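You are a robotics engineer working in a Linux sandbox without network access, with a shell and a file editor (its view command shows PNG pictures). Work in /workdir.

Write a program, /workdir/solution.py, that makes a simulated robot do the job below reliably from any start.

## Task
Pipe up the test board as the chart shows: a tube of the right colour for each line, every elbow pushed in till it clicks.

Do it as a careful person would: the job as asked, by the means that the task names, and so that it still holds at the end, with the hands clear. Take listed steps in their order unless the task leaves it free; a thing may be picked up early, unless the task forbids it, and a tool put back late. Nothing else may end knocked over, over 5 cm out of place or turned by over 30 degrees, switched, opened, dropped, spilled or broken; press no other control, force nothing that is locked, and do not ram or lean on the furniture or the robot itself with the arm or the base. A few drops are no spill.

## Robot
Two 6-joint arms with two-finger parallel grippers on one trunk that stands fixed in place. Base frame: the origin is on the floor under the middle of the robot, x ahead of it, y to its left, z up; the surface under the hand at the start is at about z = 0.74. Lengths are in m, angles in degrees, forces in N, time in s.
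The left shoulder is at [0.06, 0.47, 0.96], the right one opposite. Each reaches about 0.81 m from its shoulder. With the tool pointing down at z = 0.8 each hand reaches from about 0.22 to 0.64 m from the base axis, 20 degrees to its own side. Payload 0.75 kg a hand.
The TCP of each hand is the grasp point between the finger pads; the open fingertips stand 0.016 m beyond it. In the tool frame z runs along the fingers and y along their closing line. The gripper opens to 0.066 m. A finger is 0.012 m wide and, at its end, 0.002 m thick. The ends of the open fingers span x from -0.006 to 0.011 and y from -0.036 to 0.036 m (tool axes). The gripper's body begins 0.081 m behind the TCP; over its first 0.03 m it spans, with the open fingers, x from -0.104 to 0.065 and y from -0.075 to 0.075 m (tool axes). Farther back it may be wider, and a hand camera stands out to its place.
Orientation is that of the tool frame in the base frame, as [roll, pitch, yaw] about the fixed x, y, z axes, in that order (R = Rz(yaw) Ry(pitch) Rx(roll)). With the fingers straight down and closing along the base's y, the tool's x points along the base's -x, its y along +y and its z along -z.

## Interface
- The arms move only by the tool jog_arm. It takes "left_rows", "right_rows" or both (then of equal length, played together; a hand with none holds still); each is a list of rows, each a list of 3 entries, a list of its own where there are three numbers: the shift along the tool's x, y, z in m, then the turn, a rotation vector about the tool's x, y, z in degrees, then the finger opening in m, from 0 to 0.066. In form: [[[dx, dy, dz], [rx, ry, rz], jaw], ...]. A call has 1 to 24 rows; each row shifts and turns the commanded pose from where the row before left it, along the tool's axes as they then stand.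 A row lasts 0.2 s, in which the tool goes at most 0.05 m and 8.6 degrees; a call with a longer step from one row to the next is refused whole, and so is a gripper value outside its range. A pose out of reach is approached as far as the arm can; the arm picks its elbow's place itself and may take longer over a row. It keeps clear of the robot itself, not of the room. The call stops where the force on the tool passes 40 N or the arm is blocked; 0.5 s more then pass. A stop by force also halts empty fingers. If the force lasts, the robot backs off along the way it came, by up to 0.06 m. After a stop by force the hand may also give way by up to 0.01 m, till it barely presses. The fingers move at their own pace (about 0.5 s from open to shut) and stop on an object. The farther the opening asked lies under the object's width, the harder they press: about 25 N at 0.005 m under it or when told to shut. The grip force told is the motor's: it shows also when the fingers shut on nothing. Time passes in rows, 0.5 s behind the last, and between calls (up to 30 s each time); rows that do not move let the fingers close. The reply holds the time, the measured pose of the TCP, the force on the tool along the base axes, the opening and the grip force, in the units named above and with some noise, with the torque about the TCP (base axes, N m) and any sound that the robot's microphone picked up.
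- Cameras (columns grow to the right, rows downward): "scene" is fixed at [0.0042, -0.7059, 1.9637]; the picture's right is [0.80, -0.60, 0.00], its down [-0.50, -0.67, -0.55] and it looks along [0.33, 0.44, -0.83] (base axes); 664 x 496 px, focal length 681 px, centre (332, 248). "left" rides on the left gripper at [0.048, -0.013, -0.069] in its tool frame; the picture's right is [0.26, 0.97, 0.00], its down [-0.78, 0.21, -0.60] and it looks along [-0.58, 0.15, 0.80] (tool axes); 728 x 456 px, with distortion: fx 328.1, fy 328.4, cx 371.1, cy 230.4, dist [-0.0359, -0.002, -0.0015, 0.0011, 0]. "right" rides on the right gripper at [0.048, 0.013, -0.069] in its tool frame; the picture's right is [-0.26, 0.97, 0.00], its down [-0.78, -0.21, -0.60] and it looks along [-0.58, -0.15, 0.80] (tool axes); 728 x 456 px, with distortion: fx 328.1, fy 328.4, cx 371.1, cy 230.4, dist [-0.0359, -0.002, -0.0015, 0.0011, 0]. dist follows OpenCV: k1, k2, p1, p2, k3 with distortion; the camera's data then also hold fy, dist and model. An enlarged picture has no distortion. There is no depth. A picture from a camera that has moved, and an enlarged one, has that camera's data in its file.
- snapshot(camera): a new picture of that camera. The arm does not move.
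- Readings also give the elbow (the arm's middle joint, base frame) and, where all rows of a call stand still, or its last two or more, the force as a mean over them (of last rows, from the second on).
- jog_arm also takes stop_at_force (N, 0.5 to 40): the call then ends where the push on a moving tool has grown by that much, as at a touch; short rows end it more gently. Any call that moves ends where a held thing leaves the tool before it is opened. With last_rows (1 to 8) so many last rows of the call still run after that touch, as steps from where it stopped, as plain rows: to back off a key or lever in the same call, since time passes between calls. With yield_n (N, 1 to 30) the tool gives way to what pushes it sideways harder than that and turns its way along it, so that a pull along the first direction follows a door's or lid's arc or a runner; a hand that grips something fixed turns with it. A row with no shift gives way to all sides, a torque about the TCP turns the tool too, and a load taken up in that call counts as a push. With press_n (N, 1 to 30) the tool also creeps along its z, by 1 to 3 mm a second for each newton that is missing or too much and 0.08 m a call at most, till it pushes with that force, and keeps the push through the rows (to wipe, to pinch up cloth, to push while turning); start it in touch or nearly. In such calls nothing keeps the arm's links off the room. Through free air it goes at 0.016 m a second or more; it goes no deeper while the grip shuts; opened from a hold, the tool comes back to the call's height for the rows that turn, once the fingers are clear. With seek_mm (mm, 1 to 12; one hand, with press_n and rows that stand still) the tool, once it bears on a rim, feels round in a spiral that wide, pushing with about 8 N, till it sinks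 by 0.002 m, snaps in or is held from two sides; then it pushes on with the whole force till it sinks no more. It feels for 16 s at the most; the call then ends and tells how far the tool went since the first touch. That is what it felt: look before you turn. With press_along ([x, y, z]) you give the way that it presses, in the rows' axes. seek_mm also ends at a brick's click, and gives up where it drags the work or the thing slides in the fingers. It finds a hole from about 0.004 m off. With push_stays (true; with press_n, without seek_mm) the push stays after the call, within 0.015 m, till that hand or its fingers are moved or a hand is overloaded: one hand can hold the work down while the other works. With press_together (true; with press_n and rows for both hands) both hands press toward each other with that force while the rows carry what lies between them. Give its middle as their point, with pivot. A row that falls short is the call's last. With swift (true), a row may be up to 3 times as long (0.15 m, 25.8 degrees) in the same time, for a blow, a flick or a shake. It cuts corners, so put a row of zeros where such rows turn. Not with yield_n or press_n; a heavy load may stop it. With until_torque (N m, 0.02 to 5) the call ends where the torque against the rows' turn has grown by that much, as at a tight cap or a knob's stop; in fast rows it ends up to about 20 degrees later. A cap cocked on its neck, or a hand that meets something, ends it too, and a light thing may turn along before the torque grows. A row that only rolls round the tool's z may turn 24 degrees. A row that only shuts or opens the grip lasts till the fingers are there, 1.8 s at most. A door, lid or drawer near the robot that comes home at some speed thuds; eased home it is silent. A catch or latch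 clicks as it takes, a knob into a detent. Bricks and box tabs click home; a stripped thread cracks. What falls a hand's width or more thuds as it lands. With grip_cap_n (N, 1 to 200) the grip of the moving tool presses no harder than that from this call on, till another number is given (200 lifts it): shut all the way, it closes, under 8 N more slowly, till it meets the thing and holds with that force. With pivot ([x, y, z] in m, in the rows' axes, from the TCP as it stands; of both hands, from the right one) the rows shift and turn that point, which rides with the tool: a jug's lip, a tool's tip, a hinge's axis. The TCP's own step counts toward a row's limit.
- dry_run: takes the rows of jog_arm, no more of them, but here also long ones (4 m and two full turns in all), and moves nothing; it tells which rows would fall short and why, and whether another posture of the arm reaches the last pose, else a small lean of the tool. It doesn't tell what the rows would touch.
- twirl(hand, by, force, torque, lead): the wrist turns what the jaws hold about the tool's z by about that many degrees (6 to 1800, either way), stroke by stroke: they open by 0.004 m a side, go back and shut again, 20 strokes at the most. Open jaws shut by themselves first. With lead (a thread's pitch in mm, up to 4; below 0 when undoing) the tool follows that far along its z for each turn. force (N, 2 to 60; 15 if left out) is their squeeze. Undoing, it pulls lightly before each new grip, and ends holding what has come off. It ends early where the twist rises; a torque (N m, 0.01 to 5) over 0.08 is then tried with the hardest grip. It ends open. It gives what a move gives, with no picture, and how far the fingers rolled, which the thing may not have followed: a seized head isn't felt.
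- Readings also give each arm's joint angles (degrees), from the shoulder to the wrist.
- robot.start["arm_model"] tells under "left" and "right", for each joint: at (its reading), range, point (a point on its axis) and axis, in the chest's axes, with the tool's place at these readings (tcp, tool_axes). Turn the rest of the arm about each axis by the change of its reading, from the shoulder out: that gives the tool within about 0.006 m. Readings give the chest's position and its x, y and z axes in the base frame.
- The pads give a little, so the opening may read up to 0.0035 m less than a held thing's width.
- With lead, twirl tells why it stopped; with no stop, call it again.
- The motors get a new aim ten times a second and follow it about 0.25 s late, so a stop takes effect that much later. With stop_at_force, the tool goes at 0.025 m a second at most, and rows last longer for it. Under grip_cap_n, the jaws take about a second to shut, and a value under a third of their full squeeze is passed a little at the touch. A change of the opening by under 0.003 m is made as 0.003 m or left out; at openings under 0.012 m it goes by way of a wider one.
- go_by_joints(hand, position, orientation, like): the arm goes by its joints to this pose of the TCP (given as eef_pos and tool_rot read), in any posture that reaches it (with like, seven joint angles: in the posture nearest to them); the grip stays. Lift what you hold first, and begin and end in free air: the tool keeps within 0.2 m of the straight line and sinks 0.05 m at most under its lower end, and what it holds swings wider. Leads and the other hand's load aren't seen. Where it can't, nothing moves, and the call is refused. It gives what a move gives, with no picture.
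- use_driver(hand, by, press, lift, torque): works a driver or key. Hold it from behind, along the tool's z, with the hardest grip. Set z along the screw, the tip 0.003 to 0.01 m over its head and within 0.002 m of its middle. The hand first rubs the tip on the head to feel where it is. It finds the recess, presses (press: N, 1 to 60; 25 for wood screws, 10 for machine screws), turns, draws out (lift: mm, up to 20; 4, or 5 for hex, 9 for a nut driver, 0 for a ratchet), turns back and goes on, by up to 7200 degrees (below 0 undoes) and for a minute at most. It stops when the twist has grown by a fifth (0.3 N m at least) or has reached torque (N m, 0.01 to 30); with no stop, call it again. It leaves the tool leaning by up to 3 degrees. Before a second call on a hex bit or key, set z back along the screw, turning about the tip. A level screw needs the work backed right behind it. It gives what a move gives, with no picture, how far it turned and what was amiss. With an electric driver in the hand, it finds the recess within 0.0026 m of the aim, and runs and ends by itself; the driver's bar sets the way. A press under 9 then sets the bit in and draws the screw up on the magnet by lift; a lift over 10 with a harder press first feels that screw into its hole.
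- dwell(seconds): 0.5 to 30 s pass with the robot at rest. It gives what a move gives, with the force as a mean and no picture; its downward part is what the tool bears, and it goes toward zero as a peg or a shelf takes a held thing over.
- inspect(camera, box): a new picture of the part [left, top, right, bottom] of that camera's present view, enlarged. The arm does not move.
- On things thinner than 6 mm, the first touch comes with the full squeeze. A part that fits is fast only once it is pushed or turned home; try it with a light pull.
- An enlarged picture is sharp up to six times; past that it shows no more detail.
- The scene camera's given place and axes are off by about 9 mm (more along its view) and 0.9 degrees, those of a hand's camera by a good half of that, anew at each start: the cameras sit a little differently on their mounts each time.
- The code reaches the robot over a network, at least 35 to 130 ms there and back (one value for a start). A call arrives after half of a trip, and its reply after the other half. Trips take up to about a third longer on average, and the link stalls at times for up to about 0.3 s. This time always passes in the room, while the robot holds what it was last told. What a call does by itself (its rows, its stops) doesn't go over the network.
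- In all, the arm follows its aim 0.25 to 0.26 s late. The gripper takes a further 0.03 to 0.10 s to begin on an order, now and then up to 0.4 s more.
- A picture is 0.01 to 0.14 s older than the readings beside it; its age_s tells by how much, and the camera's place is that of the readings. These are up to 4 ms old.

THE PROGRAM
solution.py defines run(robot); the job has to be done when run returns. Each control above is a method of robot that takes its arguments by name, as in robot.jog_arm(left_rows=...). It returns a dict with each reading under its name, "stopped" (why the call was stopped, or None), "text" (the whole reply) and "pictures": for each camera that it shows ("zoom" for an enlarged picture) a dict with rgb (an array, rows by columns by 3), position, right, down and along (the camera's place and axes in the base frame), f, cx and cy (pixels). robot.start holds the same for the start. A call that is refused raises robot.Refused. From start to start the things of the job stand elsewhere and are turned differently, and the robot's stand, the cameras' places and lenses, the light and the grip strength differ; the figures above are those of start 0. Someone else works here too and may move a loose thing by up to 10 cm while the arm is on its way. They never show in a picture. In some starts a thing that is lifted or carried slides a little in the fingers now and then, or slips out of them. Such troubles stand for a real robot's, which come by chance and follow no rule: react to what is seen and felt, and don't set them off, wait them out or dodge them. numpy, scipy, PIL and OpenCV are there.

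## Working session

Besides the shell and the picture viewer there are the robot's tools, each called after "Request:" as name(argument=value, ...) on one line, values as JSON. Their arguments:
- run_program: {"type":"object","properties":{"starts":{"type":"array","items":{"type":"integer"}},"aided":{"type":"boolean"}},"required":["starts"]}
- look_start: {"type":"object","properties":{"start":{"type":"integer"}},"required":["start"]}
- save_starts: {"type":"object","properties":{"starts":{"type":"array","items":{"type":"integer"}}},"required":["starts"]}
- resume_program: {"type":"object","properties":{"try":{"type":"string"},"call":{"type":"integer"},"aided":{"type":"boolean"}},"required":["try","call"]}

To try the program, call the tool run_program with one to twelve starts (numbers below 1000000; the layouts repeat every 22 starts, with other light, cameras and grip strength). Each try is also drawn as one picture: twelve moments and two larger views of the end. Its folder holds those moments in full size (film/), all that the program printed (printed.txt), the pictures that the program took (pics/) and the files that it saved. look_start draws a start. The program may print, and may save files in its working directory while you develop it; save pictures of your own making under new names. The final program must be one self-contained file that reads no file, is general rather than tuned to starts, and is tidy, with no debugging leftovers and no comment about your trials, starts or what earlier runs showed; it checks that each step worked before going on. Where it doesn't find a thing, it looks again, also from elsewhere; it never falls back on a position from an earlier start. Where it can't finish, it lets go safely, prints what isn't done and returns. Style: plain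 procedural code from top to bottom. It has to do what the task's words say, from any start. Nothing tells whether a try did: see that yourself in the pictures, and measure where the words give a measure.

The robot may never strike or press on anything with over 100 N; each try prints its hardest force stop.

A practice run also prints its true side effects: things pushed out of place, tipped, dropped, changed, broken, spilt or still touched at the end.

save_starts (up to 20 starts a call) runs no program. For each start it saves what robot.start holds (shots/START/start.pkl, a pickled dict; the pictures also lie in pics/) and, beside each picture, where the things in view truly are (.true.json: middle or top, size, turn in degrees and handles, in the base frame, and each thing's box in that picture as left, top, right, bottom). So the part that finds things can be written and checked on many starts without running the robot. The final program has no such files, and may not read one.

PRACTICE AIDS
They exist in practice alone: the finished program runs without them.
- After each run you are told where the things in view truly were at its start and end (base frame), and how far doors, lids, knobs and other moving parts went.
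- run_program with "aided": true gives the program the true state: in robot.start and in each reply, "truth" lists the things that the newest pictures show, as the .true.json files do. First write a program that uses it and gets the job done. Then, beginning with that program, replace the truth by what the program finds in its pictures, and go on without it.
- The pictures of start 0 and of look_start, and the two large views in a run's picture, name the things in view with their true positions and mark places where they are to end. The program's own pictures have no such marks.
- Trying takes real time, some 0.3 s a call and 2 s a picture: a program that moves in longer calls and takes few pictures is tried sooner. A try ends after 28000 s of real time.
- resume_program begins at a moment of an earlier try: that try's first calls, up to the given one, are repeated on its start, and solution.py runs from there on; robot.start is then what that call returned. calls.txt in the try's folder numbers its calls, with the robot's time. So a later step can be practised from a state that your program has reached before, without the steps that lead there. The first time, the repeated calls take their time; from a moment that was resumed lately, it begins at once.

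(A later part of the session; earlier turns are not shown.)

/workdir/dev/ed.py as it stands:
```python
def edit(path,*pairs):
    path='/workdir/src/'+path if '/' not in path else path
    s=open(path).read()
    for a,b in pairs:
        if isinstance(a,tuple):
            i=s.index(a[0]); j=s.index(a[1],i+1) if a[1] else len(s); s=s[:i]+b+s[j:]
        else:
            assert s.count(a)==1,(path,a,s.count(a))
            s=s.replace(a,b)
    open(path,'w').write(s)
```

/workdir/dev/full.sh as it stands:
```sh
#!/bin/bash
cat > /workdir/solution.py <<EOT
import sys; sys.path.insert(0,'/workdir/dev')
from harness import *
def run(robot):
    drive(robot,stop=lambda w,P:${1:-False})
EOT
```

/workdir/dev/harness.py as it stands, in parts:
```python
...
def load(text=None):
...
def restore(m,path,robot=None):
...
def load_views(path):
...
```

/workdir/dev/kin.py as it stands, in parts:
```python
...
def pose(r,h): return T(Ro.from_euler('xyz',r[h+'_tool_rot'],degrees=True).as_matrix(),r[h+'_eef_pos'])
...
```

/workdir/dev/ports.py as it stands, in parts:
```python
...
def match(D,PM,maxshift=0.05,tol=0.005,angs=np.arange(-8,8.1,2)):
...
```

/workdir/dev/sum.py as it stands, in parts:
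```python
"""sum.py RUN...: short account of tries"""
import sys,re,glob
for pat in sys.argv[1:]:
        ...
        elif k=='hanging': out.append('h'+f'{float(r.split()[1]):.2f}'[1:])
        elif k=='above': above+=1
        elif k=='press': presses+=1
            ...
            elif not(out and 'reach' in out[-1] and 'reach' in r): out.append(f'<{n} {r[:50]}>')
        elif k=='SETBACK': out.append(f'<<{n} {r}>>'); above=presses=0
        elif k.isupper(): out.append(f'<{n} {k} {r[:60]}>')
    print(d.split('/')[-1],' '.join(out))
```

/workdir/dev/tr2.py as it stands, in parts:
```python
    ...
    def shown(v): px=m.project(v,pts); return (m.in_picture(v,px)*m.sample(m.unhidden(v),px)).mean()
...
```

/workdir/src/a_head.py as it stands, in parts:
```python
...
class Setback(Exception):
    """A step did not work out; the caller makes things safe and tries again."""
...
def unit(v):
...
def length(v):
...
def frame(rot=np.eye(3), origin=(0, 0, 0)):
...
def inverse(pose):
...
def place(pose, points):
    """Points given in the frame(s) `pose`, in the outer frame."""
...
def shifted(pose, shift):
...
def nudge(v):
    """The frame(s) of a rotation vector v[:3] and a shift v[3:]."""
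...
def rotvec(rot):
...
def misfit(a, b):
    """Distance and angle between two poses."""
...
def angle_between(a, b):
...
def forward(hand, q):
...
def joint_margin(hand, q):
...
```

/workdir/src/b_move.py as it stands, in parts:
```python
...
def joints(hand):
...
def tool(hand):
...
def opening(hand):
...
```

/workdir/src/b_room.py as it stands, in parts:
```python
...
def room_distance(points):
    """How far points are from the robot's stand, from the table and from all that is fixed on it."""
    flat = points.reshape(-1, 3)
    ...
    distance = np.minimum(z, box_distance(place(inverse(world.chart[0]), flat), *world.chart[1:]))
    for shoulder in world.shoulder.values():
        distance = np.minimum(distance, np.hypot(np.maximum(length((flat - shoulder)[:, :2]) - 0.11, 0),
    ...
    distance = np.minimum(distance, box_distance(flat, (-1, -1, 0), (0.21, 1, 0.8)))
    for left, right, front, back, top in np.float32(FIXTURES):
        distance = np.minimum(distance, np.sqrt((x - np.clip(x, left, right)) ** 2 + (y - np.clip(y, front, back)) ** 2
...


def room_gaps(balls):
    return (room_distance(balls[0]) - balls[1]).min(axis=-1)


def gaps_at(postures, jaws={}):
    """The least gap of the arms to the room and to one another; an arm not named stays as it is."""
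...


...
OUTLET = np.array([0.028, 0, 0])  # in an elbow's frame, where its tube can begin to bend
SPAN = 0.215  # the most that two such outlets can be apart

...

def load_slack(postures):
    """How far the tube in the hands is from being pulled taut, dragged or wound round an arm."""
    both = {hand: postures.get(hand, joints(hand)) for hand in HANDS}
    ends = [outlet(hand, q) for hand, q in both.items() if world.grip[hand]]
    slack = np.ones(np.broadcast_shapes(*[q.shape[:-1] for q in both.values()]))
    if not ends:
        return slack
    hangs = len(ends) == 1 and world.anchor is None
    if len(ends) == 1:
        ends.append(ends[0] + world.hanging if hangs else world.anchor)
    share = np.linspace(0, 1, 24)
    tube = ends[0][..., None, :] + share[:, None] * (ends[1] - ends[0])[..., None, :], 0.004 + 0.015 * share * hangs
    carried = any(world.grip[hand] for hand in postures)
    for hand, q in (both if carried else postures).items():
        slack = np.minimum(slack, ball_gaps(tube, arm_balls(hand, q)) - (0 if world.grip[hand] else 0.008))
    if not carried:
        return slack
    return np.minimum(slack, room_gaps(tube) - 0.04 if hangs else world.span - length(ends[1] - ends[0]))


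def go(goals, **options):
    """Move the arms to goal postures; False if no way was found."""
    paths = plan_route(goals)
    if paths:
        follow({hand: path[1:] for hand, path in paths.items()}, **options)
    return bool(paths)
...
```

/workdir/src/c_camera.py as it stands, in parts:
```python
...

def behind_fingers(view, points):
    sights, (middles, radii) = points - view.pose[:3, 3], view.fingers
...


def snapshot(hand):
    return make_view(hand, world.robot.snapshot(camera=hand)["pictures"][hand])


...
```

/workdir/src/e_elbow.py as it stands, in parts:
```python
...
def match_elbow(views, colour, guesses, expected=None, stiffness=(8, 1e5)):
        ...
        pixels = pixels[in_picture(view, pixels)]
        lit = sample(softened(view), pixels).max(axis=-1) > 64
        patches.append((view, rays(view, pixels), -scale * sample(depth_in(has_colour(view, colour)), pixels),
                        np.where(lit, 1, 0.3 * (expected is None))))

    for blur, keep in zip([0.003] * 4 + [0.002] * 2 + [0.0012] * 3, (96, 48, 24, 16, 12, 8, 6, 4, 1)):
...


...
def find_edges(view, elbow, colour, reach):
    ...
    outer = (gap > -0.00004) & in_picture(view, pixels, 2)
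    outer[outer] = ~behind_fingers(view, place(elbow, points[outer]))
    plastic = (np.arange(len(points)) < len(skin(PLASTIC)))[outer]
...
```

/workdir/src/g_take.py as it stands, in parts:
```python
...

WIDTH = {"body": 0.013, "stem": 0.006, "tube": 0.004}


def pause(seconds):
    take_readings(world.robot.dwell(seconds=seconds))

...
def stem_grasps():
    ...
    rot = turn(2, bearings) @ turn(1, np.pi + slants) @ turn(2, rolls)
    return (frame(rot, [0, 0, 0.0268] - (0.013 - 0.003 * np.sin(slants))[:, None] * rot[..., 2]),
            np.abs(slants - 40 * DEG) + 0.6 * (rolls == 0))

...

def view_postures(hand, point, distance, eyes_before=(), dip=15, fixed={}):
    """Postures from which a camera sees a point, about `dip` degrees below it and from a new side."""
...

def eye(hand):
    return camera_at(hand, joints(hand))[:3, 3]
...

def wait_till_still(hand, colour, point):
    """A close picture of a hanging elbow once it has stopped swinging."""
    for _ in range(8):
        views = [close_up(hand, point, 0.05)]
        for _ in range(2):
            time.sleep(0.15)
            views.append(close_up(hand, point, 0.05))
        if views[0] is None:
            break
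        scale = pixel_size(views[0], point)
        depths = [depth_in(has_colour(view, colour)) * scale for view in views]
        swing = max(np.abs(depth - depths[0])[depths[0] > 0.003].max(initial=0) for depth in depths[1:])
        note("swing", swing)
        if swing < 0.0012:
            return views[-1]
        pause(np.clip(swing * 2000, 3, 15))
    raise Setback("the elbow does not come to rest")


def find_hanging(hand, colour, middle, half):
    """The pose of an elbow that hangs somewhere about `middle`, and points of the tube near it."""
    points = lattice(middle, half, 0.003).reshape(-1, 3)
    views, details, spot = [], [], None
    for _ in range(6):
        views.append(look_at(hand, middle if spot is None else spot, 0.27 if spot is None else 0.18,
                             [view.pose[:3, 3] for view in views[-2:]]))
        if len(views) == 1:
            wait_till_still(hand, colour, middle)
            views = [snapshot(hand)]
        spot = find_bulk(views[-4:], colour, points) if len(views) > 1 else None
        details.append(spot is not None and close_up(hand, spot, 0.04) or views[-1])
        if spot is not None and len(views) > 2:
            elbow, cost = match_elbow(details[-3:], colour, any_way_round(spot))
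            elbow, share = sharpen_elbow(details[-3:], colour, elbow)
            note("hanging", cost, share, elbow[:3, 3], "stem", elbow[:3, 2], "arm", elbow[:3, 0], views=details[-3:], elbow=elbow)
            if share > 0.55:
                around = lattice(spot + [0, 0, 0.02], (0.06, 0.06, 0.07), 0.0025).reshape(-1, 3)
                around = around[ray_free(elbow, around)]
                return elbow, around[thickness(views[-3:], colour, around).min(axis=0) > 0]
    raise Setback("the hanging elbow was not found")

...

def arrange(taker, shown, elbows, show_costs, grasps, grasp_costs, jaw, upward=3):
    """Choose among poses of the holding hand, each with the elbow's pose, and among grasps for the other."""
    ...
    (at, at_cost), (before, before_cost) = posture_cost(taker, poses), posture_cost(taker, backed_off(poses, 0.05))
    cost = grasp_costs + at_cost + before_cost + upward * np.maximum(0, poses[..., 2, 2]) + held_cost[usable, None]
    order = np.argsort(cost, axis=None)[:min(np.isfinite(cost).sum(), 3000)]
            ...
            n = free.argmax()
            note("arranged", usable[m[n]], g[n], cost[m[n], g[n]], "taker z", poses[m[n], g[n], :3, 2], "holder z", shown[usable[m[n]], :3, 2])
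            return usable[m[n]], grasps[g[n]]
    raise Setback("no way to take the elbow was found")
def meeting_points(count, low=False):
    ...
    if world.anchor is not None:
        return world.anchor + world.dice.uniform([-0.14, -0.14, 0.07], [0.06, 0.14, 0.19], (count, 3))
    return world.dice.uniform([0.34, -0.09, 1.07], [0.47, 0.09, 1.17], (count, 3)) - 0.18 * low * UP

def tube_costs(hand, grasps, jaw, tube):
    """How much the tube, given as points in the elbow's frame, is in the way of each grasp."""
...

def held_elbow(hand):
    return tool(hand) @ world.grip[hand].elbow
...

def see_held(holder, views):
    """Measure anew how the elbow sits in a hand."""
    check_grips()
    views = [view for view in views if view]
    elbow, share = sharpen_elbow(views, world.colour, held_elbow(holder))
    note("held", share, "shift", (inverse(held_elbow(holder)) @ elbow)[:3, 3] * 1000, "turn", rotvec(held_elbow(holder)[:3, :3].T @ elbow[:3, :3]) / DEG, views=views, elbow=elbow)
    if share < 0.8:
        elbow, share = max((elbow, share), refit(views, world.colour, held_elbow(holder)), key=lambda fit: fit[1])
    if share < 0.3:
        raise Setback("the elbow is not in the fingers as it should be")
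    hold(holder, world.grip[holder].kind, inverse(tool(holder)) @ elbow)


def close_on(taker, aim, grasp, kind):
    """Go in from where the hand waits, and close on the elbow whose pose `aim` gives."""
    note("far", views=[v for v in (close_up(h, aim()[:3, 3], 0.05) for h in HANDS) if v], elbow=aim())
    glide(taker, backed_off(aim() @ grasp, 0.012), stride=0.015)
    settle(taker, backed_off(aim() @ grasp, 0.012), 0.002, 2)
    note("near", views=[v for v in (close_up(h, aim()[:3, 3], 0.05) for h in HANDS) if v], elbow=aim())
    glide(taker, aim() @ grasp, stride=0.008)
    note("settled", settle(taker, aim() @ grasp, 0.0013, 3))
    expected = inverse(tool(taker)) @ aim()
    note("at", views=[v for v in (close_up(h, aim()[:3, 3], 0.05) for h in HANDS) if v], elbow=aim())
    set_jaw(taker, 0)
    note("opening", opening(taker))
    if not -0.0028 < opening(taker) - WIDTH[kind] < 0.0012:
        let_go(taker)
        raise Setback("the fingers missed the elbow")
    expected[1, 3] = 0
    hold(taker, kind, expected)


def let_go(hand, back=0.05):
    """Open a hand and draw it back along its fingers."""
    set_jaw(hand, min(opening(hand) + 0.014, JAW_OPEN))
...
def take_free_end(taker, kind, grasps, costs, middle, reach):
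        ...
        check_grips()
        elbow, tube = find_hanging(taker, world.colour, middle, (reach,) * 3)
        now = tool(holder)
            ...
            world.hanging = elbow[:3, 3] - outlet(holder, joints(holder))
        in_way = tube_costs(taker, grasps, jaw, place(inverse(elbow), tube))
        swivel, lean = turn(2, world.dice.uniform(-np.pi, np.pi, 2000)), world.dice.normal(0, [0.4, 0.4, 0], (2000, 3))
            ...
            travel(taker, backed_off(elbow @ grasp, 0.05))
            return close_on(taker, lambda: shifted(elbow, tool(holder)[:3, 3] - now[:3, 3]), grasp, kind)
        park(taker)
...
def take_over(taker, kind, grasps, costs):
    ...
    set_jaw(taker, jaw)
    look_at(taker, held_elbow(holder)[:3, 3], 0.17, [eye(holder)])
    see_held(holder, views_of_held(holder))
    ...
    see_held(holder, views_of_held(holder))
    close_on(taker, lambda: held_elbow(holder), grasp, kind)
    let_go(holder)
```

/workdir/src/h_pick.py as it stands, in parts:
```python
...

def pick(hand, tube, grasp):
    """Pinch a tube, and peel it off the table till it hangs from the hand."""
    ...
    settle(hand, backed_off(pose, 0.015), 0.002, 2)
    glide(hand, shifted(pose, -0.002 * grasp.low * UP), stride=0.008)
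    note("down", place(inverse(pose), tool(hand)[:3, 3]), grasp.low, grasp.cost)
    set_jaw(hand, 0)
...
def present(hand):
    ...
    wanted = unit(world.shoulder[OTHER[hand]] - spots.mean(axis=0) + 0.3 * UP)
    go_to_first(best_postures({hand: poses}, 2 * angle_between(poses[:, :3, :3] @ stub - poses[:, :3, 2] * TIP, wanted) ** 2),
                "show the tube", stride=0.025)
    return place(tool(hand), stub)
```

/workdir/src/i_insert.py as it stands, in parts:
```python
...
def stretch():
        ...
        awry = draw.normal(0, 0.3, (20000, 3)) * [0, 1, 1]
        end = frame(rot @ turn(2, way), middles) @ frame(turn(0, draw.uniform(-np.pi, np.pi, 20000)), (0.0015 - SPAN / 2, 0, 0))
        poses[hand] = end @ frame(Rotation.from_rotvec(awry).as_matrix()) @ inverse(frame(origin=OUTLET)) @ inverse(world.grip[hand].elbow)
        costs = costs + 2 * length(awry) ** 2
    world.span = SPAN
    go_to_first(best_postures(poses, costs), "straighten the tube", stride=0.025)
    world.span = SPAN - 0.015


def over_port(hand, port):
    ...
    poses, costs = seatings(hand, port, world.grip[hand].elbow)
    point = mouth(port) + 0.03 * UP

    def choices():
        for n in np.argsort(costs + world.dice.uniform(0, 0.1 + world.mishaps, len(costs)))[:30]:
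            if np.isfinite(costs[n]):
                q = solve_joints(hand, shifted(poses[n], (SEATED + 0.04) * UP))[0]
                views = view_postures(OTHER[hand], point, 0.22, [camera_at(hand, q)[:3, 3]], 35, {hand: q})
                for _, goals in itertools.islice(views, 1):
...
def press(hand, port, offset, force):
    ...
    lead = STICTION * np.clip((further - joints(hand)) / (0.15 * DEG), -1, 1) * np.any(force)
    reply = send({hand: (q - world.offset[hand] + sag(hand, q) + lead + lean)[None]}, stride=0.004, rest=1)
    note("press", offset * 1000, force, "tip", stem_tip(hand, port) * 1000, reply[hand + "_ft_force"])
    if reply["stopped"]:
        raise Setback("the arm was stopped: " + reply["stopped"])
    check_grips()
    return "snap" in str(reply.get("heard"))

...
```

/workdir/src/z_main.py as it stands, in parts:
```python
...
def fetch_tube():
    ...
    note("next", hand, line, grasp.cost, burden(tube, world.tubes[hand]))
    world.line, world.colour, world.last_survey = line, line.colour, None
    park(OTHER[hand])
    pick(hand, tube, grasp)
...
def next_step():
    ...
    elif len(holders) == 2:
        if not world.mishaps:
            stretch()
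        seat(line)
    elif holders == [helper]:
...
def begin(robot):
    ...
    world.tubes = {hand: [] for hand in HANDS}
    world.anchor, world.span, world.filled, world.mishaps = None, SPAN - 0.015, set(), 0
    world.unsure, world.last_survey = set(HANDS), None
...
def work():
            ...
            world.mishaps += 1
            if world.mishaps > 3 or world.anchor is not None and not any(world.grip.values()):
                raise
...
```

```bash
cd /workdir && cat > tmp/t.py <<'E'
from harness import *
import re
m=load(); D=m.DEG
restore(m,'runs/030_start3/cp0279.pkl'); w=m.world
P=pickle.load(open('runs/033_start3/probe.pkl','rb'))
for h in m.HANDS: w.offset[h]=np.zeros(6)
for bx,infl,ped in ((0.15,0.08,0.13),(0.15,0.1,0.13),(0.15,0.115,0.135),(0.18,0.09,0.13)):
  def stand(points):
    flat=points.reshape(-1,3); d=m.box_distance(flat,(-1,-1,0),(bx,1,0.74))-infl
    for s in w.shoulder.values(): d=np.minimum(d,np.hypot(np.maximum(m.length((flat-s)[:,:2])-ped,0),np.maximum(flat[:,2]-1.0,0)))
    return d.reshape(points.shape[:-1])
  bad=[];good=[]
  for h,path,text,o in P:
    r=re.search(r'row (\d+)[^.]*robot\'s body',text); k=int(r[1]) if r else None
    c,rad=m.arm_balls(h,path,0.03); g=(stand(c)-rad).min(axis=1); mg=m.joint_margin(h,path)
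    if k is not None and k<len(path): bad.append((g[k],mg[k]/D,*(path[k,:3]/D),*m.forward(h,path[k])[:3,3],(stand(c)-rad)[k].argmin()-m.FINGER_BALLS))
    good+=list(np.c_[g,mg/D][1:k])
  bad=np.array(bad); good=np.array(good); print(bx,infl,ped)
  print(bad[(bad[:,0]>0.012)&(bad[:,1]>0)].round(3)); print('good refused by me',np.mean((good[:,0]<0.015)|(good[:,1]<0)))
T=np.vstack([t.line for i in range(20) for t in (lambda x: x if isinstance(x,list) else sum(x.values(),[]))(pickle.load(open(f'tmp/tubes{i}.pkl','rb')))]) if 0 else None
print(type(pickle.load(open('tmp/tubes0.pkl','rb'))), str(pickle.load(open('tmp/tubes0.pkl','rb')))[:150])
E
dev/py tmp/t.py
```

```text
0.15 0.08 0.13
[[  0.016  30.947  94.981  25.231 121.053   0.16   -0.239   0.86   11.   ]
 [  0.017  21.465  87.1    41.773  71.462   0.151   0.14    0.86  -52.   ]
 [  0.022  21.141  81.03   16.75  114.275   0.196  -0.053   0.857 -45.   ]
 [  0.016   3.611  93.393  13.955 148.389   0.227  -0.273   0.869   4.   ]]
good refused by me 0.030933194697166624
0.15 0.1 0.13
[]
good refused by me 0.044710163763971925
0.15 0.115 0.135
[]
good refused by me 0.0574473615804523
0.18 0.09 0.13
[]
good refused by me 0.042630621263322066
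<class 'dict'> {'left': [namespace(colour='red', line=array([[0.6883, 0.2361, 0.7489],
       [0.7077, 0.2313, 0.749 ],
       [0.7123, 0.2294, 0.749 ],
       [0.71
```

```bash
cd /workdir && cat > tmp/e.py <<'E'
from ed import edit
edit('b_room.py',
('''    """How far points are from the robot's stand, from the table and from all that is fixed on it."""''','''    """How far points are from the table and from all that is fixed on it."""'''),
(('    for shoulder in world.shoulder.values():','    for left, right, front'),''),
(('def room_gaps(','def gaps_at('),'''def stand_distance(points):
    """How far points are from the space that the robot keeps free round its own stand."""
    columns = [np.hypot(np.maximum(length((points - shoulder)[..., :2]) - 0.13, 0), np.maximum(points[..., 2] - 1.0, 0))
               for shoulder in world.shoulder.values()]
    return np.minimum(np.minimum(*columns), box_distance(points, (-1, -1, 0), (0.15, 1, TABLE_Z)) - 0.1)


def room_gaps(balls):
    return (np.minimum(room_distance(balls[0]), stand_distance(balls[0])) - balls[1]).min(axis=-1)


'''),
(('def load_slack(','def go('),'''def load_slack(postures):
    """How far the tube in the hands is from being pulled taut, dragged or wound round a hand."""
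    both = {hand: postures.get(hand, joints(hand)) for hand in HANDS}
    holders = [hand for hand in HANDS if world.grip[hand]]
    ends = [outlet(hand, both[hand]) for hand in holders]
    slack = np.ones(np.broadcast_shapes(*[q.shape[:-1] for q in both.values()]))
    if not ends:
        return slack
    hangs = len(ends) == 1 and world.anchor is None
    if len(ends) == 1:
        ends.append(ends[0] + world.hanging if hangs else world.anchor)
    share, chord = np.linspace(0, 1, 24), ends[1] - ends[0]
    tube = ends[0][..., None, :] + share[:, None] * chord[..., None, :], 0.004 + 0.015 * share * hangs
    carried = any(world.grip[hand] for hand in postures)
    for hand, q in (both if carried else postures).items():
        slack = np.minimum(slack, ball_gaps(tube, arm_balls(hand, q)) - (0 if world.grip[hand] else 0.008))
    if not carried:
        return slack
    for hand, way in zip(holders, (1, -1)):
        ahead = np.sum(way * unit(chord) * forward(hand, both[hand])[..., :3, 2], axis=-1)
        slack = np.minimum(slack, 0.05 * (ahead + (0.3 if world.grip[hand].kind == "stem" else 0.65)))
    return np.minimum(slack, room_gaps(tube) - 0.04 if hangs else world.span - length(chord))


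'''),
('SPAN = 0.215  # the most that two such outlets can be apart','SPAN, TAUT = 0.187, 0.204  # how far two such outlets may be apart: at ease, and at the most'))
edit('c_camera.py',(('def behind_fingers(','def snapshot('),'''def is_hidden(eyes, points, balls):
    """Whether balls stand between each eye and each point."""
    sights, middles = (np.float32(spots - eyes[..., None, :]) for spots in (points, balls[0]))
    ahead = unit(sights) @ np.swapaxes(middles, -1, -2)
    along = np.clip(ahead, 0, length(sights)[..., None])
    return np.any((middles ** 2).sum(-1)[..., None, :] + along * (along - 2 * ahead) < (balls[1] + 0.0012) ** 2, axis=-1)


'''))
edit('e_elbow.py',
('behind_fingers(view, place(elbow, points[outer]))','is_hidden(view.pose[:3, 3], place(elbow, points[outer]), view.fingers)'),
('''        lit = sample(softened(view), pixels).max(axis=-1) > 64
        patches.append((view, rays(view, pixels), -scale * sample(depth_in(has_colour(view, colour)), pixels),
                        np.where(lit, 1, 0.3 * (expected is None))))
''','''        eye, directions = view.pose[:3, 3], rays(view, pixels)
        gaps = -scale * sample(depth_in(has_colour(view, colour)), pixels)
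        weight = np.where(sample(softened(view), pixels).max(axis=-1) > 64, 1, 0.3 * (expected is None))
        weight[is_hidden(eye, eye + length(middle - eye) * directions, view.fingers)] = 0
        patches.append((view, directions, gaps, np.where(gaps < 0, 1, weight)))
'''))
E
dev/py tmp/e.py
cat > tmp/t.py <<'E'
from harness import *
import re,cv2,draw
m=load(); D=m.DEG; rng=np.random.default_rng(0)
def refit(views,col,exp):
    fit=m.sharpen_elbow(views,col,exp,exp)
    if fit[1]<0.8:
        g=exp@m.nudge(rng.normal(0,[0.15]*3+[0.003]*3,(24,6)))
        fit=max(fit,m.sharpen_elbow(views,col,m.match_elbow(views,col,g,exp,(60,3e5)),exp),key=lambda f:f[1])
    return fit
rows=[]
for d in sorted(glob.glob('runs/030_*')):
    for l in open(d+'/log.txt'):
        r=re.match(r'\[(\d+) \d+s\] held (\S+) shift \[(.*?)\] turn \[(.*?)\]',l)
        if not r: continue
        n=int(r[1]); f=f'{d}/v{n:04d}_held.pkl'
        if not os.path.exists(f): continue
        vs,E,col=load_views(f)
        if len(vs)<2: continue
        sh=np.array(r[3].split(),float)/1000; tu=np.array(r[4].split(),float)*D
        exp=E@m.inverse(m.nudge(np.r_[tu,sh]))
        a,sa=refit(vs,col,exp)
        b,sb=refit(vs,col,a@m.nudge(np.r_[m.unit(rng.normal(size=3))*0.2,m.unit(rng.normal(size=3))*0.004]))
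        tip=lambda e:m.place(e,m.STEM_TIP)
        rows.append((d[-6:],n,col,float(r[2]),sa,sb,m.misfit(exp,a)[0]*1000,m.misfit(exp,a)[1]/D,m.length(tip(b)-tip(a))*1000,m.misfit(b,a)[1]/D))
A=np.array([r[3:] for r in rows]); print(len(A)); print('old share, new, perturbed, shiftA, turnA, tip repeat, turn repeat')
for p in (0,5,25,50,75,95,100): print(p,np.percentile(np.abs(A),p,axis=0).round(2))
for r in rows:
    if r[4]<0.55 or r[8]>2: print(r[:3],np.round(r[3:11],2))
E
T=580 dev/py tmp/t.py
```

```text
88
old share, new, perturbed, shiftA, turnA, tip repeat, turn repeat
0 [0.24 0.47 0.48 0.12 0.24 0.01 0.03]
5 [0.48 0.6  0.58 0.31 0.73 0.02 0.1 ]
25 [0.69 0.77 0.77 0.9  1.48 0.06 0.32]
50 [0.8  0.82 0.83 1.54 2.82 0.13 0.79]
75 [0.88 0.89 0.89 3.   6.   0.33 2.01]
95 [ 0.93  0.94  0.93  5.09 17.31  3.96 10.62]
100 [ 0.94  0.98  0.97  6.23 24.5   8.74 18.19]
('start1', 237, 'green') [ 0.89  0.87  0.56  0.59  1.99  6.15 15.54]
('start2', 151, 'yellow') [ 0.6   0.61  0.6   1.41  7.81  8.74 18.19]
('start2', 202, 'yellow') [ 0.49  0.62  0.63  2.38 15.76  2.3   5.45]
('start2', 206, 'yellow') [0.43 0.47 0.48 4.65 5.58 0.33 0.74]
('start6', 170, 'red') [ 0.72  0.63  0.79  1.42  6.01  3.42 11.45]
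('start6', 184, 'red') [0.56 0.57 0.57 0.18 6.   2.33 9.08]
('start6', 269, 'red') [0.62 0.62 0.65 2.29 5.42 2.04 3.33]
('start6', 668, 'green') [0.45 0.67 0.51 3.9  2.52 5.08 3.64]
('start6', 672, 'green') [ 0.53  0.63  0.62  2.57  2.56  6.13 15.32]
('start6', 675, 'green') [ 0.4   0.6   0.76  1.52 13.16  4.25 16.04]
```

```bash
cd /workdir && cat > tmp/e.py <<'E'
from ed import edit
edit('g_take.py',
('''WIDTH = {"body": 0.013, "stem": 0.006, "tube": 0.004}
''','''WIDTH = {"body": 0.013, "stem": 0.006, "tube": 0.004}
GRIPPED = {"body": np.zeros(3), "stem": np.array([0, 0, 0.028])}  # where the fingers close, in an elbow's frame
CORE = np.array([(0, 0, z) for z in (-4, 5, 13, 19, 24, 29)] + [(9, 0, 0), (16, 0, 0)]) / 1000
AROUND = np.vstack([np.zeros(3), np.eye(3), -np.eye(3)])
'''),
('''    return (frame(rot, [0, 0, 0.0268] - (0.013 - 0.003 * np.sin(slants))[:, None] * rot[..., 2]),
            np.abs(slants - 40 * DEG) + 0.6 * (rolls == 0))''',
'''    return (frame(rot, GRIPPED["stem"] - (0.013 - 0.003 * np.sin(slants))[:, None] * rot[..., 2]),
            np.abs(slants - 40 * DEG) + 0.6 * (rolls == 0) + 3 * np.maximum(0, -rot[:, 0, 2]))'''),
(('def view_postures(','def eye('),'''def view_postures(hand, points, distance, eyes_before=(), dip=15, fixed={}):
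    """Postures from which a camera sees points, about `dip` degrees below it and from a new side."""
    draw, grip, middle = world.dice.uniform, world.grip[hand], points.mean(axis=0)
    poses = aim_camera(hand, middle, distance * draw(0.85, 1.15, 5000), draw(10, 105, 5000) * DEG,
                       outward(hand, middle) + draw(-100, 100, 5000) * DEG, draw(-np.pi, np.pi, 5000),
                       draw(0.25, 0.45, (5000, 1)), draw(-0.65, 0.65, (5000, 1)) if grip else 0)
    poses = poses[np.isfinite(posture_cost(hand, poses)[1])]
    eyes = (poses @ world.mount[hand])[:, :3, 3]
    own = hand_balls(hand, opening(hand))[:FINGER_BALLS]
    if grip:
        own = np.vstack([own, np.column_stack([place(grip.elbow, CORE), np.full(len(CORE), 0.007)])])
    other = arm_balls(OTHER[hand], fixed.get(OTHER[hand], joints(OTHER[hand])))
    hidden = is_hidden(eyes, points, (place(poses, own[:, :3]), own[:, 3] + 0.002)) | is_hidden(eyes, points, other)
    costs = 3 * (np.arcsin(unit(eyes - middle)[:, 2]) - dip * DEG) ** 2 + 4 * hidden.mean(axis=1)
    for eye_before in eyes_before:
        costs += 3 * np.maximum(0, np.abs(unit(middle - eyes) @ unit(middle - eye_before)) - 0.65)
    return best_postures({hand: poses}, costs + restlessness(len(costs)), 0.025, fixed)


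def look_at(hand, points, distance, eyes_before=(), dip=15):
    go_to_first(view_postures(hand, points, distance, eyes_before, dip), "look at the elbow")


def restlessness(count):
    """Chance costs that grow with each mishap, so that a step is not tried the same way again."""
    return world.dice.uniform(0, 0.05 + min(world.mishaps, 3), count)


'''),
(('def wait_till_still(','def arrange('),'''def wait_till_still(hand, colour, point):
    """Wait till a hanging elbow has stopped swinging."""
    for _ in range(6):
        views = []
        for _ in range(3):
            views.append(close_up(hand, point, 0.06) or snapshot(hand))
            time.sleep(0.15)
        scale = pixel_size(views[0], point)
        depths = [depth_in(has_colour(view, colour)) * scale for view in views]
        thick = (depths[0] > 0.002) & (depths[0] < 0.007)
        swing = max(np.percentile(np.abs(depth - depths[0])[thick], 85) for depth in depths[1:]) if thick.any() else 0
        note("swing", swing)
        if swing < 0.001:
            return
        pause(np.clip(swing * 2000, 3, 15))


def find_hanging(hand, colour, middle, reach):
    """The pose of an elbow that hangs within `reach` of `middle`, and points of the tube near it."""
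    points = lattice(middle, (reach,) * 3, 0.003).reshape(-1, 3)
    views, details, spot = [], [], None
    for count in range(7):
        aims, distance = (middle + 0.6 * reach * AROUND, 0.27) if spot is None else (spot + 0.02 * AROUND, 0.18)
        look_at(hand, aims, distance, [view.pose[:3, 3] for view in views[-2:]])
        if not views:
            wait_till_still(hand, colour, middle)
        views.append(snapshot(hand))
        spot = find_bulk(views[-4:], colour, points) if count else None
        details.append(spot is not None and close_up(hand, spot, 0.04) or views[-1])
        if spot is not None and count > 1:
            elbow, share = sharpen_elbow(details[-3:], colour, match_elbow(details[-3:], colour, any_way_round(spot)))
            note("hanging", 0, share, elbow[:3, 3], "stem", elbow[:3, 2], "arm", elbow[:3, 0], views=details[-3:], elbow=elbow)
            if share > 0.76 - 0.04 * count:
                around = lattice(spot + [0, 0, 0.02], (0.06, 0.06, 0.07), 0.0025).reshape(-1, 3)
                around = around[length(around - place(elbow, BULK)) > 0.022]
                return elbow, around[thickness(views[-3:], colour, around).min(axis=0) > 0]
    note("LOST", views=views, elbow=frame(origin=middle))
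    raise Setback("the hanging elbow was not found")


'''),
('''    cost = grasp_costs + at_cost''','''    cost = grasp_costs + restlessness(len(grasps)) + at_cost'''),
('''    note("arranged", usable[m[n]], g[n], cost[m[n], g[n]], "taker z", poses[m[n], g[n], :3, 2], "holder z", shown[usable[m[n]], :3, 2])
''','''    note("arranged", usable[m[n]], g[n], cost[m[n], g[n]], "taker z", poses[m[n], g[n], :3, 2], "holder z", shown[usable[m[n]], :3, 2])
'''),
('world.dice.uniform([-0.14, -0.14, 0.07], [0.06, 0.14, 0.19], (count, 3))','world.dice.uniform([-0.13, -0.13, 0.07], [0.06, 0.13, 0.18], (count, 3))'),
(('def tube_costs(','def held_elbow('),'''def tube_costs(hand, grasps, jaw, seen, source):
    """How much the tube is in each grasp's way, given points on it and where it comes from, in the elbow's frame."""
    seen, chord = seen[::len(seen) // 150 + 1], np.linspace(0, source, 16)
    chord = chord[length(chord) > 0.07]
    tube = np.vstack([seen, chord, source]), np.concatenate([np.zeros(len(seen)), np.full(len(chord), 0.02), [0]])
    balls = hand_balls(hand, jaw)
    gaps = np.min([ball_gaps((place(backed_off(grasps, back), balls[:, :3]), balls[:, 3]), tube)
                   for back in (0, 0.015, 0.03, 0.05)], axis=0)
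    return 300 * np.maximum(0, 0.007 - gaps)


def refit(views, expected):
    """The pose of an elbow that is about as expected, and the share of its outline that fits."""
    views = [view for view in views if view]
    if not views:
        return expected, 0
    fit = sharpen_elbow(views, world.colour, expected, expected)
    if fit[1] < 0.8:
        guesses = expected @ nudge(world.dice.normal(0, [0.15] * 3 + [0.003] * 3, (30, 6)))
        match = match_elbow(views, world.colour, guesses, expected, (60, 3e5))
        fit = max(fit, sharpen_elbow(views, world.colour, match, expected), key=lambda fit: fit[1])
    note("refit", fit[1], "shift", (inverse(expected) @ fit[0])[:3, 3] * 1000, "turn", rotvec(expected[:3, :3].T @ fit[0][:3, :3]) / DEG, views=views, elbow=fit[0])
    return fit


def squared_up(kind, elbow):
    """An elbow's pose in the tool's frame once the closing fingers have turned and centred it."""
    closing = np.eye(3)[1]
    across = elbow[:3, 1] * np.sign(elbow[1, 1]) if kind == "body" else unit(closing - elbow[1, 2] * elbow[:3, 2])
    rot = Rotation.from_rotvec(unit(np.cross(across, closing)) * angle_between(across, closing)).as_matrix() @ elbow[:3, :3]
    return frame(rot, place(elbow, GRIPPED[kind]) * [1, 0, 1] - rot @ GRIPPED[kind])


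'''),
(('def see_held(','def let_go('),'''def see_held(holder, views):
    """Measure anew how the elbow sits in a hand."""
    check_grips()
    grip = world.grip[holder]
    elbow, share = refit(views, tool(holder) @ squared_up(grip.kind, grip.elbow))
    if share < 0.3:
        raise Setback("the elbow is not in the fingers as it should be")
    hold(holder, grip.kind, inverse(tool(holder)) @ elbow)


def close_on(taker, elbow, grasp, kind):
    """Go in from where the hand waits, look once more, and close on the elbow."""
    waiting, spot = tool(taker), place(elbow, GRIPPED[kind])
    glide(taker, backed_off(elbow @ grasp, 0.013), stride=0.015)
    seen, share = refit([close_up(taker, place(elbow, [0, 0, 0.012]), 0.035)], elbow)
    shift, sight = place(seen, GRIPPED[kind]) - spot, unit(spot - eye(taker))
    note("last", share, "along", shift @ sight * 1000, "across", length(np.cross(shift, sight)) * 1000, kind)
    shift -= 0.6 * sight * (shift @ sight)
    if share < 0.4 or length(shift) > 0.008:
        glide(taker, waiting, stride=0.015)
        raise Setback("the elbow is not where it was")
    elbow = shifted(elbow, shift)
    glide(taker, elbow @ grasp, stride=0.008)
    note("settled", settle(taker, elbow @ grasp, 0.0013, 3))
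    expected = squared_up(kind, inverse(tool(taker)) @ elbow)
    set_jaw(taker, 0)
    note("opening", opening(taker))
    if not -0.0028 < opening(taker) - WIDTH[kind] < 0.0012:
        let_go(taker)
        raise Setback("the fingers missed the elbow")
    hold(taker, kind, expected)


'''),
('find_hanging(taker, world.colour, middle, (reach,) * 3)','find_hanging(taker, world.colour, middle, reach)'),
('tube_costs(taker, grasps, jaw, place(inverse(elbow), tube))','tube_costs(taker, grasps, jaw, place(inverse(elbow), tube), place(inverse(elbow), outlet(holder, joints(holder))))'),
('lambda: shifted(elbow, tool(holder)[:3, 3] - now[:3, 3]), grasp','elbow, grasp'),
('look_at(taker, held_elbow(holder)[:3, 3], 0.17, [eye(holder)])','look_at(taker, place(held_elbow(holder), CORE), 0.17, [eye(holder)])'),
('lambda: held_elbow(holder), grasp','held_elbow(holder), grasp'),
)
edit('i_insert.py',
('(0.0015 - SPAN / 2, 0, 0)','(0.0015 - TAUT / 2, 0, 0)'),
('''    world.span = SPAN
    go_to_first(best_postures(poses, costs), "straighten the tube", stride=0.025)
    world.span = SPAN - 0.015
''','''    world.span = TAUT
    try:
        go_to_first(best_postures(poses, costs), "straighten the tube", stride=0.025)
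    finally:
        world.span = SPAN
'''),
('''    point = mouth(port) + 0.03 * UP

''','''
'''),
('''costs + world.dice.uniform(0, 0.1 + world.mishaps, len(costs))''','costs + restlessness(len(costs))'),
('''                views = view_postures(OTHER[hand], point, 0.22,''','''                points = np.vstack([place(forward(hand, q) @ world.grip[hand].elbow, CORE[2:6]), mouth(port) + 0.006 * AROUND * FLAT])
                views = view_postures(OTHER[hand], points[:8], 0.21,'''),
('''    reply = send({hand: (q - world.offset[hand] + sag(hand, q) + lead + lean)[None]}, stride=0.004, rest=1)
    note("press", offset * 1000, force, "tip", stem_tip(hand, port) * 1000, reply[hand + "_ft_force"])
    if reply["stopped"]:
        raise Setback("the arm was stopped: " + reply["stopped"])
    check_grips()
    return "snap" in str(reply.get("heard"))''','''    send({hand: (q - world.offset[hand] + sag(hand, q) + lead + lean)[None]}, stride=0.004, rest=1)
    note("press", offset * 1000, force, "tip", stem_tip(hand, port) * 1000, world.reply[hand + "_ft_force"])
    check_grips()
    return "snap" in str(world.reply.get("heard"))'''))
edit('z_main.py',('None, SPAN - 0.015, set(), 0','None, SPAN, set(), 0'))
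E
dev/py tmp/e.py; grep -n "down" runs/030*/log.txt | cut -c1-110 | sed 's#runs/030_##; s#/log.txt:[0-9]*##'; grep -h -B1 -A1 "stopped in row 1 " runs/030_start4/log.txt | cut -c1-300
```

```text
start0:[127 223s] down [ 0.0005  0.0012 -0.0006] False 0.5141
start0:[333 536s] down [ 0.0003  0.0007 -0.0056] False 0.8056
start1:[109 194s] down [-0.0013  0.0017  0.0009] True 1.0575
start1:[308 507s] down [-0.0002  0.0002  0.0003] True 1.0581
start1:[515 848s] down [ 0.0015 -0.     -0.003 ] False 1.222
start2:[111 189s] down [ 0.0001 -0.     -0.0028] False 0.5806
start2:[258 405s] down [-0.0005 -0.0013 -0.0002] False 0.9829
start2:[398 618s] down [-0.0019 -0.0016 -0.0025] False 0.562
start3:[145 266s] down [ 0.0003 -0.0003 -0.0007] False 0.7722
start4:[128 241s] down [ 0.0002  0.001  -0.0047] False 0.4866
start4:[158 297s] down [ 0.0027  0.0006 -0.0083] False 0.496
start4:[358 617s] down [ 0.0012  0.0023 -0.    ] False 0.4905
start6:[127 224s] down [0.0012 0.0015 0.    ] False 0.8069
start6:[321 501s] down [0.0011 0.0025 0.    ] True 0.9765
start6:[547 835s] down [ 0.001   0.0017 -0.0012] False 0.4732
[128 241s] down [ 0.0002  0.001  -0.0047] False 0.4866
[129 242s]    reply: {'stopped': 'stopped in row 1 (left hand): the force on the tool passed its limit at 40 N (the readings are from after the stop); the commanded pose is now the measured one', 'stops so far': '1, the hardest at 40 N', 'stopped in row 1 (left hand)': 'the force on the tool passed 
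[130 243s]    reply: {'stops so far': '1, the hardest at 40 N'}
```

```bash
cd /workdir && python3 sheet.py tmp/a.png 3 0.6 runs/030_start4/n*offset.jpg runs/030_start0/n*offset.jpg runs/030_start1/n0512*offset.jpg 2>&1 | tail -1; ls runs/030_start4/n*offset.jpg; cat > tmp/t.py <<'E'
from harness import *
m=load(); D=m.DEG
restore(m,'runs/030_start4/cp0131.pkl'); w=m.world
f=open('runs/030_start4/rec.pkl','rb')
while True:
    try: r=pickle.load(f)
    except EOFError: break
    if 122<=r['n']<=130 or 152<=r['n']<=160:
        x=r['r']; q=np.delete(x['left_joint angles'],2)*D; T=m.forward('left',q+w.offset['left']); b=m.hand_balls('left',x['left_opening'])
        print(r['n'],T[:3,3],T[:3,2].round(2),'low',round((m.place(T,b[:,:3])[:,2]-b[:,3]).min(),4),x['left_ft_force'],x['left_opening'],((r['cmd']['left']-q)/D).round(1))
E
mv tmp/a.png tmp/b.png; dev/py tmp/t.py
```

```text
runs/030_start4/n0126_offset.jpg
runs/030_start4/n0155_offset.jpg
runs/030_start4/n0356_offset.jpg
122 [0.5184 0.2976 0.9859] [ 0.09 -0.75 -0.66] low 0.9682 [4.7, -1.0, -2.5] 0.0222 [ 0.  -1.1 -0.1 -0.7 -0.2  0.3]
123 [0.4022 0.2842 0.8972] [-0.05 -0.33 -0.94] low 0.8778 [12.0, -3.6, -2.8] 0.0222 [-15.7   8.  -20.7  28.3  12.6 142. ]
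124 [0.3202 0.2748 0.8325] [-0.05 -0.01 -1.  ] low 0.8163 [2.4, -0.7, 4.7] 0.0222 [-16.9  -1.4 -11.9  20.    8.9 101. ]
125 [0.3152 0.2744 0.7972] [-0.06 -0.01 -1.  ] low 0.781 [2.1, -1.2, 4.3] 0.0222 [-0.2 -4.6 -1.4 -1.8  6.6  0.3]
127 [0.3154 0.2755 0.7873] [-0.05 -0.01 -1.  ] low 0.7711 [1.7, -2.7, 5.5] 0.0222 [-0.  -0.9  0.1 -0.4  1.9  0.5]
128 [0.3168 0.2751 0.7775] [-0.05 -0.01 -1.  ] low 0.7613 [-2.3, 0.8, 24.0] 0.0229 [-0.2 -1.1  0.3 -0.9  1.9  0.6]
129 [0.3155 0.2758 0.7774] [-0.05 -0.01 -1.  ] low 0.7613 [-2.5, 1.6, -0.4] 0.0144 [-0.1  1.6  0.1 -1.2 -0.6  0.6]
130 [0.3154 0.2762 0.7774] [-0.05 -0.01 -1.  ] low 0.7612 [-2.0, 1.1, -1.6] 0.0285 [-0.1  1.6  0.1 -1.1 -0.7  0.6]
152 [0.3174 0.2769 0.8445] [ 0.06 -0.03 -1.  ] low 0.8278 [8.7, -5.9, -3.3] 0.0215 [-21.7   9.6 -27.4  16.1  11.9 136.5]
153 [0.308  0.2748 0.8405] [ 0.06 -0.02 -1.  ] low 0.824 [8.5, -7.2, -3.2] 0.0215 [-1.1  0.9 -0.5 -0.2 -0.4  8.7]
154 [0.3038 0.2775 0.8032] [ 0.04  0.01 -1.  ] low 0.7871 [2.0, -0.5, 5.3] 0.0215 [ 0.2 -5.2 -0.7  0.1  4.7 -1. ]
156 [0.3047 0.2771 0.7928] [ 0.03 -0.   -1.  ] low 0.7767 [-3.5, 1.2, 3.6] 0.0215 [ 0.8  0.1  0.7 -1.9  0.5  1.4]
157 [0.3065 0.2756 0.7864] [ 0.04 -0.01 -1.  ] low 0.7702 [-5.9, 3.6, 4.4] 0.0215 [-0.   0.7  0.4 -0.6  0.3  0.6]
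158 [0.3091 0.2768 0.7795] [ 0.05 -0.   -1.  ] low 0.7633 [-0.2, 1.1, 4.5] 0.0215 [ 0.2  0.7 -0.1 -0.1  0.5 -0. ]
159 [0.3086 0.2763 0.7795] [ 0.05 -0.   -1.  ] low 0.7634 [-1.1, 0.2, 4.6] 0.003 [ 0.2  2.2  0.3 -1.5 -1.1  1.5]
160 [0.3092 0.2737 0.8395] [ 0.06 -0.02 -1.  ] low 0.8232 [-1.4, 0.5, -8.9] 0.003 [  0.2  12.3   2.   -2.9 -11.8   2.7]
```

View /workdir/tmp/b.png

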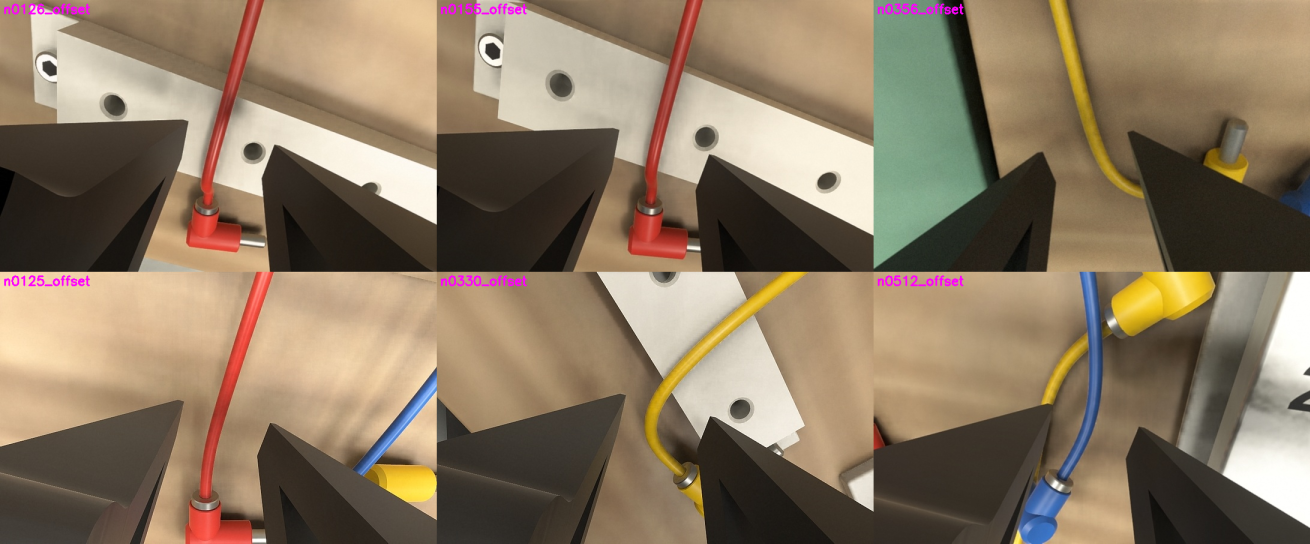

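```bash
cd /workdir && cat > tmp/e.py <<'E'
from ed import edit
edit('h_pick.py',
('''def pick(hand, tube, grasp):''','''def come_down(hand, pose):
    """Go down to a pose, or till the fingertips rest lightly on what is under them."""
    free = world.reply[hand + "_ft_force"][2]
    for _ in range(2):
        glide(hand, pose, stride=0.006)
        push = world.reply[hand + "_ft_force"][2] - free
        if push > 12:
            glide(hand, shifted(tool(hand), 0.0003 * UP), stride=0.006)
        if push > 6 or tool(hand)[2, 3] < pose[2, 3] + 0.002:
            break


def pick(hand, tube, grasp):'''),
('''    glide(hand, shifted(pose, -0.002 * grasp.low * UP), stride=0.008)
''','''    come_down(hand, shifted(pose, -0.002 * grasp.low * UP))
'''),
('''    go_to_first(best_postures({hand: poses}, 2 * angle_between(poses[:, :3, :3] @ stub - poses[:, :3, 2] * TIP, wanted) ** 2),
                "show the tube", stride=0.025)''','''    costs = 2 * angle_between(poses[:, :3, :3] @ stub - poses[:, :3, 2] * TIP, wanted) ** 2 + restlessness(3000)
    go_to_first(best_postures({hand: poses}, costs), "show the tube", stride=0.025)'''))
edit('z_main.py',('world.mishaps > 3 or','world.mishaps > 5 or'),
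('''        if not world.mishaps:
            stretch()
''','''        if not world.stretched:
            world.stretched = True
            stretch()
'''),
('''    world.line, world.colour, world.last_survey = line, line.colour, None
''','''    world.line, world.colour, world.last_survey, world.stretched = line, line.colour, None, False
'''))
E
dev/py tmp/e.py; python3 - <<'E'
s=open('/workdir/dev/sum.py').read()
s=s.replace("        elif k=='above'","        elif k=='last': out.append('l'+f'{float(r.split()[0]):.2f}'[1:]) if float(r.split()[0])<0.6 else 0\n        elif k=='above'")
s=s.replace("out.append(f'<<{n} {r}>>')","out.append(f'<<{n} {r[:60]}>>')")
s=s.replace("    print(d.split('/')[-1],' '.join(out))","""    text=d.split('/')[-1]+' '+' '.join(out)
    if os.environ.get('Q'):  # only the troubles
        text=d.split('/')[-1]+' '+' '.join(re.sub(r'\\s+',' ',o) for o in out if re.match(r'\\s*(<|!!|\\d+ [lr]:)',o) or re.match(r'SNAP\\([2-9]',o))
    print(text)""").replace("import sys,re,glob","import sys,re,glob,os")
open('/workdir/dev/sum.py','w').write(s)
E
cat > tmp/t.py <<'E'
from harness import *
m=load(); D=m.DEG
class Fake:
    n=0
    def say(s,*a): print(*a)
for cp in ('030_start1/cp0230','030_start3/cp0261','030_start4/cp0281','030_start6/cp0663','030_start6/cp0501'):
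    restore(m,f'runs/{cp}.pkl'); w=m.world; w.robot=Fake(); w.span=m.SPAN
    def follow(paths,**o):
        for h,p in paths.items(): w.read[h]=p[-1]-w.offset[h]
    m.follow=follow
    line=w.line; port=next(p for p in line.ports if p not in w.filled); t=time.time()
    try:
        if all(w.grip.values()): m.stretch(); print('stretch',round(time.time()-t,1)); t=time.time()
        print(cp,port,m.over_port(line.inserter,port)/D,round(time.time()-t,1))
    except m.Setback as e: print(cp,e,round(time.time()-t,1))
E
dev/py tmp/t.py
```

```text
stretch 0.1
030_start1/cp0230 DOWN 310.0 0.1
stretch 0.2
030_start3/cp0261 AUX 135.0 0.5
stretch 0.1
030_start4/cp0281 A 5.0 0.0
stretch 0.1
030_start6/cp0663 B 0.0 1.7
030_start6/cp0501 C 75.0 0.0
```

```bash
cd /workdir && dev/full.sh
```

```text
(no output)
```

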